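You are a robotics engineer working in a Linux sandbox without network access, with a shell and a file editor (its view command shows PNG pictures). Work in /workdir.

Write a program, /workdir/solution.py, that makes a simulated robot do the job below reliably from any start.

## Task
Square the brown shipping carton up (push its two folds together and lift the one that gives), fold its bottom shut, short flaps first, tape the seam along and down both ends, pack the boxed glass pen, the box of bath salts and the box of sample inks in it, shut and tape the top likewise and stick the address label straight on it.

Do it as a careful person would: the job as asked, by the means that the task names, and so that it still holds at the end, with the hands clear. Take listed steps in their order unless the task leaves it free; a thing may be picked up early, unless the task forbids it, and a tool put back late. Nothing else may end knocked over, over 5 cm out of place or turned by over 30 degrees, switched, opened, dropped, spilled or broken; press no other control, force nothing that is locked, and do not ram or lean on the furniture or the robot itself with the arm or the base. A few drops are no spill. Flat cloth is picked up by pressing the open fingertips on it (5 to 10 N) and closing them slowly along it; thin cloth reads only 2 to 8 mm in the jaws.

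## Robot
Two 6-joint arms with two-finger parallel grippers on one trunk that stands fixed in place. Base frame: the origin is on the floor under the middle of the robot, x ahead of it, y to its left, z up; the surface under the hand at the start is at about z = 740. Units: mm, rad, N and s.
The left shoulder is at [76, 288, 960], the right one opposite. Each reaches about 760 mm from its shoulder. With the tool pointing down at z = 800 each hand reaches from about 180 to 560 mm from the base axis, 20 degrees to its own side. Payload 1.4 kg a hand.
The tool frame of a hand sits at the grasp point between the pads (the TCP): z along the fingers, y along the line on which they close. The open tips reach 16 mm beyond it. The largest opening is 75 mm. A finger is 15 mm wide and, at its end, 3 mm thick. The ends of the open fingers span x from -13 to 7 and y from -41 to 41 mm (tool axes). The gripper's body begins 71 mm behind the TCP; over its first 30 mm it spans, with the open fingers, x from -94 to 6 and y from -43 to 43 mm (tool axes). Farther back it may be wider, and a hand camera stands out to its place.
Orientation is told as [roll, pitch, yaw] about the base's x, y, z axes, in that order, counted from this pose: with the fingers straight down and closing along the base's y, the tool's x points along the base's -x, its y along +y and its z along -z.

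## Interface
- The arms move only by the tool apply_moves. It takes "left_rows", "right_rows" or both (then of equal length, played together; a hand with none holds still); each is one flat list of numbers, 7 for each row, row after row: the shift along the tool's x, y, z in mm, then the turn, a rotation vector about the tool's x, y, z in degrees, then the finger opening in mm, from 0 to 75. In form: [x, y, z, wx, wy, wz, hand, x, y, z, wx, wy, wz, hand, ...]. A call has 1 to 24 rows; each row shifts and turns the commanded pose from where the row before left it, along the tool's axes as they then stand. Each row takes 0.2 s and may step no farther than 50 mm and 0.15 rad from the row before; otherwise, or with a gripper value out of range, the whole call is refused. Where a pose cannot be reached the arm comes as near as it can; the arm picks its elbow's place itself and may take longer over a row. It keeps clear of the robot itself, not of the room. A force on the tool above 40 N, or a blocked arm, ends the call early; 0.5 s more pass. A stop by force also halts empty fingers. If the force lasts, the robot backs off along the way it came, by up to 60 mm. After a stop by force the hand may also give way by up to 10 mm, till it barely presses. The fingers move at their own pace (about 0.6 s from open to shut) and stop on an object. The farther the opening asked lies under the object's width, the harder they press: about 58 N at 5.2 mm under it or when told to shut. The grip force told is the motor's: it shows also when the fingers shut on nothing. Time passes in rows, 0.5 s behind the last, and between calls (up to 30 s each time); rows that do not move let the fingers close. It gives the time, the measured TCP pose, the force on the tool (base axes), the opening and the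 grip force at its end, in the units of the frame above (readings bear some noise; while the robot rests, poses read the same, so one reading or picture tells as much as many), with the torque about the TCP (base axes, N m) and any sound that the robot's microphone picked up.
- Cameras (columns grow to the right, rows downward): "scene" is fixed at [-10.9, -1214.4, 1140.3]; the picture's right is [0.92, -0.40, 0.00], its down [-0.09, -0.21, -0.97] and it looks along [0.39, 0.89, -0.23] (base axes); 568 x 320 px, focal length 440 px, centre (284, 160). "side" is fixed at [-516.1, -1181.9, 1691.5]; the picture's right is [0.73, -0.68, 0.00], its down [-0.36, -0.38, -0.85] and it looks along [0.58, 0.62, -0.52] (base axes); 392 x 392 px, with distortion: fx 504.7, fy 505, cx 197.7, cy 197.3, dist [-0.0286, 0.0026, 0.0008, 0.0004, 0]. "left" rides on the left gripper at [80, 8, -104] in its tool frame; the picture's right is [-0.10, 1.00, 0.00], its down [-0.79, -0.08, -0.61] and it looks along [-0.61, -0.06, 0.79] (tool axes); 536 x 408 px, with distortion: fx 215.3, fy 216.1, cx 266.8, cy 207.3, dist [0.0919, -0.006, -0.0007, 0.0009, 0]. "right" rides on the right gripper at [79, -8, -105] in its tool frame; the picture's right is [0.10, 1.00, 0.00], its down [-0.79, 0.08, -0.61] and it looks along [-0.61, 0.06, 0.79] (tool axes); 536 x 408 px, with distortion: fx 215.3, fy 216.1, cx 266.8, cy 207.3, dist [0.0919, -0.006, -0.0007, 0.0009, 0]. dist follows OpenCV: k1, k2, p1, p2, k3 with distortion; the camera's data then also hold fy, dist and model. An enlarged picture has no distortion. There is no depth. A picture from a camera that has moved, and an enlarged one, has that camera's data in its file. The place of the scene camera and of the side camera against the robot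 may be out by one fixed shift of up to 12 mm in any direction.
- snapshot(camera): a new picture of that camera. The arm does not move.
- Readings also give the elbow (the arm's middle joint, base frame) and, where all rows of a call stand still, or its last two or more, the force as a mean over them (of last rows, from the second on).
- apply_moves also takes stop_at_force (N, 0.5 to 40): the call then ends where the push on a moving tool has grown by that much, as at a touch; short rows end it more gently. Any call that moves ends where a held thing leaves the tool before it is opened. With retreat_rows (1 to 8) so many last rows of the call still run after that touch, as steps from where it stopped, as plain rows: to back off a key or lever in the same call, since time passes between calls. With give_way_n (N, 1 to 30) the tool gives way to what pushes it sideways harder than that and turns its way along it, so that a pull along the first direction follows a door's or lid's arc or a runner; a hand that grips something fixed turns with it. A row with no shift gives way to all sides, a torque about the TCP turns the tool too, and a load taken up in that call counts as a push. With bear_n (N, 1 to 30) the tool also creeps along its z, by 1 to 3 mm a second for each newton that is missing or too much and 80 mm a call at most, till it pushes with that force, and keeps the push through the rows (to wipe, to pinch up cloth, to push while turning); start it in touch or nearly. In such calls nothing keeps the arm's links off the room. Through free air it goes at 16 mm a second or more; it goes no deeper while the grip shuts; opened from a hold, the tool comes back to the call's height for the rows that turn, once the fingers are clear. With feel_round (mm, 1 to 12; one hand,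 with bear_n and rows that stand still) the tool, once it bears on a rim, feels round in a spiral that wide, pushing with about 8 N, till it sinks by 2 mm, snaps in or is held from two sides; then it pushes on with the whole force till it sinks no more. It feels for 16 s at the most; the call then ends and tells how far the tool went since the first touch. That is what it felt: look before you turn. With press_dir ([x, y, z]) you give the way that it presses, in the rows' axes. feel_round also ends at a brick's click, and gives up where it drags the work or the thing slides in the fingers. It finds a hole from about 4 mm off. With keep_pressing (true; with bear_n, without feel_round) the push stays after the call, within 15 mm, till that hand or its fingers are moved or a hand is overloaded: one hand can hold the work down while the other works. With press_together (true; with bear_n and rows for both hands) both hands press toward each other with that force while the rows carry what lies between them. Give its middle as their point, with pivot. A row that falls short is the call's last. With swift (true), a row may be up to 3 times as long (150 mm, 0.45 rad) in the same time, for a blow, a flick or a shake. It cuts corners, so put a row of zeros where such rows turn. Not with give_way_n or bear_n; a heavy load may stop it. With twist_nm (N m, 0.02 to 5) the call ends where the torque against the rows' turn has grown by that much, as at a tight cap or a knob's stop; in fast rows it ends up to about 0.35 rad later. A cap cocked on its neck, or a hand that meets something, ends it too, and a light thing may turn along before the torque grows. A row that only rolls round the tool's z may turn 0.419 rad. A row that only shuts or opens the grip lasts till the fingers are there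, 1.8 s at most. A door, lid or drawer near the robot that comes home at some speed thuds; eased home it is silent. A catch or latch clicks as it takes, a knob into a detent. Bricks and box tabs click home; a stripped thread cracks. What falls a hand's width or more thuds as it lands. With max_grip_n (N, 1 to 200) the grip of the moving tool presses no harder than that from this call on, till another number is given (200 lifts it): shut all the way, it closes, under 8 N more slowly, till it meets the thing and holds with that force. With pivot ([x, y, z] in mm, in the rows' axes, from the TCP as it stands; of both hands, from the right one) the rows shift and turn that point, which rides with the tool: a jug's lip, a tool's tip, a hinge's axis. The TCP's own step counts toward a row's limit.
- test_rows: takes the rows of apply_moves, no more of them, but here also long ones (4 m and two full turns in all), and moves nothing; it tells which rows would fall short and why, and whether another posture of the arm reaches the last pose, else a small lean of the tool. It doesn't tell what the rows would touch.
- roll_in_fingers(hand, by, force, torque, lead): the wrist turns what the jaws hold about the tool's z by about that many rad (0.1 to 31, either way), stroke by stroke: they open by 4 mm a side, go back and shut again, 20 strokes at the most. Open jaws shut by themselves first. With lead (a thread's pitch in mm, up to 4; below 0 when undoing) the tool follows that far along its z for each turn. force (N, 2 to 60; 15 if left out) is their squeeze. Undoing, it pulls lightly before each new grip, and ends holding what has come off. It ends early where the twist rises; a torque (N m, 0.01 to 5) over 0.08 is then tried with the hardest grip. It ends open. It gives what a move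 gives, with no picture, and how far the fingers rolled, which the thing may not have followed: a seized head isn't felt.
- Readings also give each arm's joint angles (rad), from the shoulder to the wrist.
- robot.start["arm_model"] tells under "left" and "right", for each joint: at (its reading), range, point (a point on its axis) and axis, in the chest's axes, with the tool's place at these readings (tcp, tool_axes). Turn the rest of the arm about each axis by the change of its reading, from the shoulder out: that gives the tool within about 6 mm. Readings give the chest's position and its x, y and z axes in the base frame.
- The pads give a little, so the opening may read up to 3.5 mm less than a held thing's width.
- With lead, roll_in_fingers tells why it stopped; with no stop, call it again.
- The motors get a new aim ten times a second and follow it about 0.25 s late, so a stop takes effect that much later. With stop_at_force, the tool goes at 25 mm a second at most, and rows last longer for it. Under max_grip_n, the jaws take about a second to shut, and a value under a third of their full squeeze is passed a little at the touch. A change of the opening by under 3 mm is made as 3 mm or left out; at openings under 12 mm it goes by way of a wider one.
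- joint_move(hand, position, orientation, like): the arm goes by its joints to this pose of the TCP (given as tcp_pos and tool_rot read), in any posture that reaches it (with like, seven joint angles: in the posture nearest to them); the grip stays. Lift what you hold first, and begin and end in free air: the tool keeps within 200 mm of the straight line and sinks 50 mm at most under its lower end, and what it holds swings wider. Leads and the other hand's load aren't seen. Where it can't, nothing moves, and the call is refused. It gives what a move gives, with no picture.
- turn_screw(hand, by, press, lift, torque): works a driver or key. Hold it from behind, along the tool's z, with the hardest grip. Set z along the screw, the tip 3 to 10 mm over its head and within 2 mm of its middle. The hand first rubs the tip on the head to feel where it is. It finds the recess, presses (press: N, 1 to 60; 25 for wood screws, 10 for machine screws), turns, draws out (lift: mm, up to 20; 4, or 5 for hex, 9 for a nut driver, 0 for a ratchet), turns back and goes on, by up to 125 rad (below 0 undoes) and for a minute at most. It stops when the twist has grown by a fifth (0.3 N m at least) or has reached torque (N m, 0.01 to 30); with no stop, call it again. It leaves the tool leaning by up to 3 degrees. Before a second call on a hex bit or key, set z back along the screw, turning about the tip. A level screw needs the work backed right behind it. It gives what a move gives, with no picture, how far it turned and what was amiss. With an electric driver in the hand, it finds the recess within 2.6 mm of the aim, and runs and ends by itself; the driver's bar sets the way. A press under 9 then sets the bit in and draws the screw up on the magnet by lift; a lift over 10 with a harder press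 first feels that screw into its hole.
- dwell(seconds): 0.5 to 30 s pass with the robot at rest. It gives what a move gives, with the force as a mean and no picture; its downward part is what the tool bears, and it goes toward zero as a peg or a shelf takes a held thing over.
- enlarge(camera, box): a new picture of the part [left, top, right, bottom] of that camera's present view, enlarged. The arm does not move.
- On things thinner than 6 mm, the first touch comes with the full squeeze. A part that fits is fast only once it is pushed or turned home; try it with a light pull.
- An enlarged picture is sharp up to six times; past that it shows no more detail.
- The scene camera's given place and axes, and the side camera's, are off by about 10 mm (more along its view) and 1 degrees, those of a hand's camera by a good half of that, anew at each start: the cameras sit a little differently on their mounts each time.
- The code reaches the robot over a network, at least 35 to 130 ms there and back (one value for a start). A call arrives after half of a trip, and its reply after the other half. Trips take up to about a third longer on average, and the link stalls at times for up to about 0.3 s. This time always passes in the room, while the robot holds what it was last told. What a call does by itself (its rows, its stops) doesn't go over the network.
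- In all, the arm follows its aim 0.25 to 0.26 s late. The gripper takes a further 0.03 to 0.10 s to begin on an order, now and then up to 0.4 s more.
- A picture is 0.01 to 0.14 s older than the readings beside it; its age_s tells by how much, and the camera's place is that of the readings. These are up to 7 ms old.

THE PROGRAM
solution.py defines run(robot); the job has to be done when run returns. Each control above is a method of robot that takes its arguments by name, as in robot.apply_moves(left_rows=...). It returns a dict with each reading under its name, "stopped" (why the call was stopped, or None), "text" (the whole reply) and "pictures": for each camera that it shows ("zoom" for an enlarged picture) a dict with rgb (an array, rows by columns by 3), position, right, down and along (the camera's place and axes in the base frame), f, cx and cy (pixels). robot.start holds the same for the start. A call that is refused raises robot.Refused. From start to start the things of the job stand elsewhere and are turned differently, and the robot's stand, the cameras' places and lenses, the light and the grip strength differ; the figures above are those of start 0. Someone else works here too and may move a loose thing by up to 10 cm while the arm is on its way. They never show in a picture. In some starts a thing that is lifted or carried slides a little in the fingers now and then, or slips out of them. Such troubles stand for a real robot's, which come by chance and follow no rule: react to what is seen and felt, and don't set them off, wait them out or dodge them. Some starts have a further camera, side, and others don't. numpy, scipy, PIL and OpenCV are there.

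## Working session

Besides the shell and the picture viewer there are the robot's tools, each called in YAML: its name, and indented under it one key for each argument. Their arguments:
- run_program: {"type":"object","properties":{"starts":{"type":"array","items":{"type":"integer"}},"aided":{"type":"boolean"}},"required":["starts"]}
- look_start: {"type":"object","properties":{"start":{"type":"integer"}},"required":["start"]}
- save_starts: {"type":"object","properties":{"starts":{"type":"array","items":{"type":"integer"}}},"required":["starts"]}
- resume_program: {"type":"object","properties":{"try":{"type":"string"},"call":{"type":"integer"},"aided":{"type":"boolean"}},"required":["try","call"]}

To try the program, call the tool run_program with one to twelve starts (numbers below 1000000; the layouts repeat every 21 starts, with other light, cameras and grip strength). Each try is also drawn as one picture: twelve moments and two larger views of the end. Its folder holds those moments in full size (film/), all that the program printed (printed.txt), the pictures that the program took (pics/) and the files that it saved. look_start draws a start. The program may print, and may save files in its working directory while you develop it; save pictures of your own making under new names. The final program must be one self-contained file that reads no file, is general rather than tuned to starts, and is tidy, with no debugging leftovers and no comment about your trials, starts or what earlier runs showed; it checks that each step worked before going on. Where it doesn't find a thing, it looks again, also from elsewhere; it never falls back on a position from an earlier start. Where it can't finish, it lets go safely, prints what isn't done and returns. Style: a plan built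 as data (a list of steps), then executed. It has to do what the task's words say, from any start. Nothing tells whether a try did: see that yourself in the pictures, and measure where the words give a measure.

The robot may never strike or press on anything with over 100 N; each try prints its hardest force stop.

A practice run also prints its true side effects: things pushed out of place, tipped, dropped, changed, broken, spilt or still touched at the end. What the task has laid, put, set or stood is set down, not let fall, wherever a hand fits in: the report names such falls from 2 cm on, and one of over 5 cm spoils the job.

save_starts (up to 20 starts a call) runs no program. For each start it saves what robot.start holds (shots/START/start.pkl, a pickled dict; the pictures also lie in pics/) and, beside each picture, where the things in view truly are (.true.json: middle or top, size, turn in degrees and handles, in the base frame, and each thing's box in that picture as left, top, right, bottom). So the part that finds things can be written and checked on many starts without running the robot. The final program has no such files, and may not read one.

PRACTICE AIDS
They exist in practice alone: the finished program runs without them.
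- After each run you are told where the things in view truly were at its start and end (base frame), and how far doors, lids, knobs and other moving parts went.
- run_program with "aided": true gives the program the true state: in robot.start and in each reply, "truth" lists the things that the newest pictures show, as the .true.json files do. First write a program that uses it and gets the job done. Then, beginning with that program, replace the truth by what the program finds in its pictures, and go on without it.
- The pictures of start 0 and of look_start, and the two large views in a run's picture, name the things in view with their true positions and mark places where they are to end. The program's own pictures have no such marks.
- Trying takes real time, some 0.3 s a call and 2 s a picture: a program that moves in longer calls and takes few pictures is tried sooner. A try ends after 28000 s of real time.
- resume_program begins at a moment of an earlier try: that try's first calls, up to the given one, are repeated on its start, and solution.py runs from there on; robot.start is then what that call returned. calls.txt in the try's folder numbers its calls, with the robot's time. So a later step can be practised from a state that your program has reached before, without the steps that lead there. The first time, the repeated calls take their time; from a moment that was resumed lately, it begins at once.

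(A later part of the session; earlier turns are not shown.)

```bash
cd /workdir && ls && wc -l src/*.py dev/*.py exp/common.py exp/h.py
```

```text
build.sh
dev
exp
pics
runs
shots
solution.py
src
start0
tools
   205 src/arm.py
   158 src/calib.py
    97 src/cam.py
    67 src/carton.py
    76 src/fit.py
   242 src/handling.py
   212 src/kin.py
    83 src/label.py
    53 src/packing.py
   311 src/rig.py
   129 src/taping.py
   126 src/things.py
   125 dev/harness.py
    26 exp/common.py
    45 exp/h.py
  1955 total
```

resume_program:
  try: "054_start4"
  call: 733
  aided: true

```text
start 4: the program ran to its end; ended at 1475 s after 50 calls; force stops 0; side effects: none; picture: runs/055_start4/film.png
truly, at the start (base frame, mm): brown shipping carton middle [353.0, -154.0, 742.0], turned -77.0 degrees; boxed glass pen middle [313.0, 116.0, 756.0], turned 73.0 degrees; brown shipping carton inside top [305.0, -165.0, 818.0], turned -77.0 degrees; box of bath salts middle [478.0, 219.0, 760.0], turned -14.0 degrees; box of sample inks middle [436.0, 91.0, 762.0], turned -161.0 degrees; address label middle [581.0, 65.0, 815.0], turned -85.0 degrees; brown shipping carton left wall middle [344.0, -115.0, 748.0], turned to 2.0 degrees (shut 90.0, open 0.0); brown shipping carton front bottom flap middle [262.0, -175.0, 742.0], turned to 0.0 degrees (shut 90.0, open 0.0); brown shipping carton back wall middle [386.0, -301.0, 751.0], turned to 178.0 degrees (shut 90.0, open 0.0); brown shipping carton left bottom flap middle [257.0, -135.0, 748.0], turned to 0.0 degrees (shut 90.0, open 0.0); brown shipping carton back bottom flap middle [295.0, -321.0, 751.0], turned to 0.0 degrees (shut 90.0, open 0.0); brown shipping carton front top flap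 middle [445.0, -134.0, 742.0], turned to 0.0 degrees (shut 90.0, open 0.0); brown shipping carton left top flap middle [432.0, -95.0, 748.0], turned to 0.0 degrees (shut 90.0, open 0.0); brown shipping carton right wall middle [395.0, -340.0, 744.0], turned to 2.0 degrees (shut 90.0, open 0.0); brown shipping carton back top flap middle [478.0, -280.0, 751.0], turned to 0.0 degrees (shut 90.0, open 0.0); brown shipping carton right bottom flap middle [307.0, -359.0, 744.0], turned to -0.0 degrees (shut 90.0, open 0.0)
truly, at the end (base frame, mm): brown shipping carton middle [400.0, 71.0, 797.0], turned -51.0 degrees; brown shipping carton inside top [340.0, 23.0, 748.0], turned -51.0 degrees; address label middle [320.0, 18.0, 855.0], turned -143.0 degrees; brown shipping carton right top flap middle [388.0, -38.0, 849.0], turned to 89.9 degrees (shut 90.0, open 0.0); brown shipping carton right wall middle [412.0, -68.0, 797.0], turned to 90.1 degrees (shut 90.0, open 0.0); brown shipping carton back top flap middle [309.0, -1.0, 853.0], turned to 90.2 degrees (shut 90.0, open 0.0); brown shipping carton right bottom flap middle [388.0, -38.0, 745.0], turned to 89.7 degrees (shut 90.0, open 0.0); brown shipping carton front top flap middle [370.0, 47.0, 853.0], turned to 90.2 degrees (shut 90.0, open 0.0); brown shipping carton back wall middle [279.0, -24.0, 797.0], turned to 89.9 degrees (shut 90.0, open 0.0); brown shipping carton left top flap middle [290.0, 85.0, 849.0], turned to 89.9 degrees (shut 90.0, open 0.0); label feeder middle [607.0, 67.0, 777.0], turned -85.0 degrees; brown shipping carton left wall middle [266.0, 115.0, 797.0], turned to 90.1 degrees (shut 90.0, open 0.0); red tape gun middle [447.0, -542.0, 769.0], turned 41.0 degrees; leaflet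 middle [809.0, -280.0, 873.0], turned -90.0 degrees
truly, parts that move: brown shipping carton left wall turns from 90 (shut) to 0 (open) degrees: 2 at the start, 2 to 90.1 on the way, 90.1 at the end; brown shipping carton front bottom flap turns from 90 (shut) to 0 (open) degrees: 0 at the start, 0 to 0 on the way, 0 at the end; brown shipping carton back wall turns from 90 (shut) to 0 (open) degrees: 178 at the start, 89.9 to 178 on the way, 89.9 at the end; brown shipping carton left bottom flap turns from 90 (shut) to 0 (open) degrees: 0 at the start, 0 to 0 on the way, 0 at the end; brown shipping carton back bottom flap turns from 90 (shut) to 0 (open) degrees: 0 at the start, 0 to 0 on the way, 0 at the end; brown shipping carton front top flap turns from 90 (shut) to 0 (open) degrees: 0 at the start, 0 to 90.3 on the way, 90.2 at the end; brown shipping carton left top flap turns from 90 (shut) to 0 (open) degrees: 0 at the start, 0 to 90 on the way, 89.9 at the end; brown shipping carton right wall turns from 90 (shut) to 0 (open) degrees: 2 at the start, 2 to 90.1 on the way, 90.1 at the end
733  at [ 477.5 -128.1  797.3] x [0.65, -0.76, 0.0] z [-0.0, 0.0, 1.0] corner 90.1 bot(f,r,b,l) [90.2 89.7 90.  89.7] top [90.3 90.  90.3 90. ]
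left cost 2.9 z [[0.3, -0.8, -0.5], [0.3, -0.8, -0.5], [0.3, -0.8, -0.5]] q [[34, 35, 96, -4, 62, 81], [31, 30, 115, -16, 59, 78]]
right cost 0.6 z [[0.2, -0.1, -1.0], [0.2, -0.1, -1.0], [0.2, -0.1, -1.0]] q [[17, 39, 76, 52, 97, 32], [21, 34, 77, 56, 98, 37]]
744 over [15.9 -0.3 40.5] -2 46 [856.0, 934.0]  [-13.4   0.9  70.3] [ -37.5 -195.1  134.6] [  8.   18.1 -57.3]
746 laid [ 3.1 -0.1 11.5] -3 1 [854.0, 878.0]  [-39.3   0.1  14.4] [ -37.7 -195.5  134.1] [  8.   18.1 -57.3]
754 pinned [ 1.1 -1.  10.5] -3 0 [854.0, 876.0]  [-41.    0.8  12.3] [24.7 -0.2  1.5] [  6.6  18.  -57.3]
756 open [ 0.3 -0.3  8.5] -3 0 [854.0, 872.0]  [-40.7   0.6  12.2] [23.7 -0.5  1. ] [  6.5  18.  -57.3]
758 off [-1.9  0.2  0.5] -3 0 [854.0, 855.0]  [-72.8  12.1  31.9] [23.7 -0.5  1. ] [  6.3  17.8 -57.3]
761 free [-2.5 -0.6  0.5] -3 0 [854.0, 855.0]  [-72.8  12.1  31.9] [ -39.4 -195.6  133.8] [  5.9  17.9 -57.3]
766 rubbed [-70.8   0.2   0.5] -6 0 [854.0, 855.0]  [-54.   -1.4  19.9] [ -39.4 -196.6  133.2] [-61.6  17.7 -57.3]
772 rubbed [-156.9    2.9    0.5] -8 0 [854.0, 855.0]  [-52.8  -1.2  21.4] [ -39.4 -196.6  133.2] [-146.9   20.   -57.3]
779 rubbed [-211.1   -2.8    0.5] -4 0 [854.0, 855.0]  [-54.1   3.   18.4] [ -40.  -197.2  133.1] [-203.    15.5  -57.3]
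781 end [-211.1   -2.8    0.5] -4 0 [854.0, 855.0]  [-536.9  211.8  135.7] [ -40.  -197.2  133.1] [-203.    15.5  -57.3]
CHECKPOINT 783 labelled
```

```bash
cd /workdir && ls runs/055_start4 && cat src/label.py && cat exp/e35.py
```

```text
calls.txt
ck_0783_labelled.pkl
film
film.png
pics
printed.txt
solution.py
trace.txt
v0744_over.png
v0746_laid.png
v0754_pinned.png
v0756_open.png
v0758_off.png
v0761_free.png
v0766_rubbed.png
v0772_rubbed.png
v0779_rubbed.png
v0781_end.png
v0783_top.png
# ----------------------------------------------------------------------------------------------------------------------
# The label
# ----------------------------------------------------------------------------------------------------------------------

LABEL_LENGTH, LABEL_WIDTH, LABEL_HEIGHT, PINCHED = 114.0, 76.0, 75.0, 14.0
LABEL_SPOT = np.array([-8.0, -18, 0])
Pinch = namedtuple("Pinch", "swing side")


def feeder_boxes(label):
    """The feeder, and the label that juts out of it. The label's x points away from its free end."""
    return [Box(label, [-35, -60, -LABEL_HEIGHT], [85, 60, 0]), Box(label, [-58, -39, -3], [0, 39, 3])]


def pinching(label, pinch, pitch, raised=0.0):
    """The tool's pose with the label's near end between the fingertips, raised about its far end by so many degrees."""
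    tip = LABEL_LENGTH / 2 * X - (LABEL_LENGTH - PINCHED) * rot(Y, raised)[:, 0]
    return label @ pose(tip, rot(Y, pitch) @ rot(Z, pinch.swing) @ axes(X, pinch.side * Y)) @ pose(-TIP)


class Labelling:
    """The left hand takes the label and lays it on the carton, the right one pins it, and the left one rubs it down."""

    def __init__(self, rig, hands):
        self.rig, self.hands = rig, hands

    def plan_taking(self, label, pinch):
        ways = [[at @ pose(-35 * Z), at, pinching(label, pinch, pitch, 25), shifted(at, 70 * Z - 20 * label[:3, 0])]
                for pitch in (0, 10, 20, 30) for at in [pinching(label, pinch, pitch)]]
        return self.rig.choose(self.rig.left, ways, np.array([0, 1, 3, 12]), grip=14, room=2, ignore=("label", "arm"))

    def plan_laying(self, spot, pinch):
        """Ways for the left hand with the label and for the right fingertips that pin it, or None."""
        rig, walls = self.rig, list(self.hands.carton.panels().values())
        ways = [[shifted(pinching(spot, pinch, pitch, 50), 25 * Z)] + [pinching(spot, pinch, pitch, raised) for raised in (45, 30, 17, 6)]
                + [pinching(spot, pinch, pitch, 6) @ pose(-40 * Z)] for pitch in (28, 34, 40)]
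        lay = rig.choose(rig.left, ways, np.array([0, 1, 4]), grip=8, ignore=("carton", "arm"), touched=[walls] * 6, room=2)
        points = apply(spot, [[44, 0, 25], [44, 0, 0], [5, 0, 0], [5, 0, 25]])
        pin = lay and rig.plan(rig.right, **fingertip_layers(points, np.tile(Z, (4, 1)), 55, flat_side=1), links=np.eye(len(ANY_TURN), dtype=bool),
                               grip=0, ignore=("carton",), touched=[walls] * 4, others=lay.qs[[4] * 4], thrust=-5 * Z)
        return pin and (lay, pin)

    def take(self, way):
        rig, left = self.rig, self.rig.left
        self.hands.go_to({left: way}, {left: 14})
        rig.straight({left: way.poses[1]}, step=8)
        rig.settle(left, within=1.2)
        rig.fingers({left: 0})
        rig.straight({left: way.poses[2:]}, step=8)

    def lay(self, lay, pin):
        rig, (left, right) = self.rig, self.rig.arms
        self.hands.go_to({left: lay})
        rig.straight({left: lay.poses[1]}, step=8)
        rig.settle(left, within=1.2)
        self.note("over")
        rig.straight({left: lay.poses[2:5]}, step=6)
        self.note("laid")
        self.hands.go_to({right: pin})
        rig.straight({right: pin.poses[[1, 1]]}, {right: [0 * Z, -5 * Z]}, rows=3)
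        rig.straight({right: pin.poses[2]}, {right: -5 * Z}, step=6)
        self.note("pinned")
        rig.fingers({left: 8})
        self.note("open")
        rig.straight({left: lay.poses[5]}, {left: 0 * Z}, step=4)
        self.note("off")
        rig.straight({right: pin.poses[2:]}, rows=3)
        rig.park(right)

    def rub(self, spot):
        """Strokes the label with the left fingertips, along its middle and then farther and farther out."""
        rig, left = self.rig, self.rig.left
        turns, links, leans = paired_turns([0, 180], np.arange(-56, 57, 8))
        faces = np.array([spot @ pose(place, axes(-Y, X)) for place in ([52, 0, 22], [52, 0, 0], [-53, 0, 0], [-53, 0, 22])])
        way = rig.plan(left, faces[:, None] @ touching(0 * Y, Y, turns), ((np.abs(leans) - 40) / 25) ** 2, links, grip=62,
                       ignore=("carton",), touched=[list(self.hands.carton.panels().values())] * 4)
        if way is None:
            raise Trouble("the left hand cannot rub the label down")
        for opening in (0, 30, 62):
            self.hands.go_to({left: way}, {left: opening})
            force = (4 + 3 * bool(opening)) * -Z
            rig.straight({left: way.poses[[1, 1, 2, 2, 3]]}, {left: np.outer([0, 1, 1, 0, 0], force)}, step=10, rows=3)
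            self.note("rubbed")
def lab(tag=''):
    t=TAP.truth['address_label']; print(TAP.n,tag,apply(inv(SPOT)@JOB.G,t['centre']),round(wrap(t['yaw']+90-heading(SPOT[:,0]),180)),t['tilt'],t['foot_top_z'],'' if t['n']==TAP.n else '?',*[apply(inv(SPOT)@a.tool,TIP) for a in JOB.rig.arms],apply(inv(SPOT),truth_carton(G=JOB.G).frame[:3,3]))
class LB(Labelling):
    def note(s,tag): scene(tag,at=SPOT[:3,3]+[0,0,10],span=150); lab(tag)
def run(robot):
    global SPOT,JOB
    JOB=job=begin(robot,'054*/ck_0733*'); rig=job.rig; L,R=rig.arms; h=hand(job); dry=globals().get('DRY'); c=h.see(); WHY[0]=True
    rig.travel(R,np.array([0.3,-0.2,1.9,1.2,1.57,0]))
    SPOT=seam_of(c)@pose(LABEL_SPOT); lb=LB(rig,h); lay,pin=lb.plan_laying(SPOT,Pinch(-15.9,-1)); tell({L:lay}); tell({R:pin})
    rig.park=lambda a: rig.travel(a,np.array([0.3,-0.2,1.9,1.2,1.57,0]))
    lb.lay(lay,pin); lb.note('free'); lb.rub(SPOT); del rig.park; rig.park(L); lb.note('end'); peek(rig,R,SPOT[:3,3]+[-60,-60,170],SPOT[:3,3],260,name='top'); checkpoint(job,'labelled')
```

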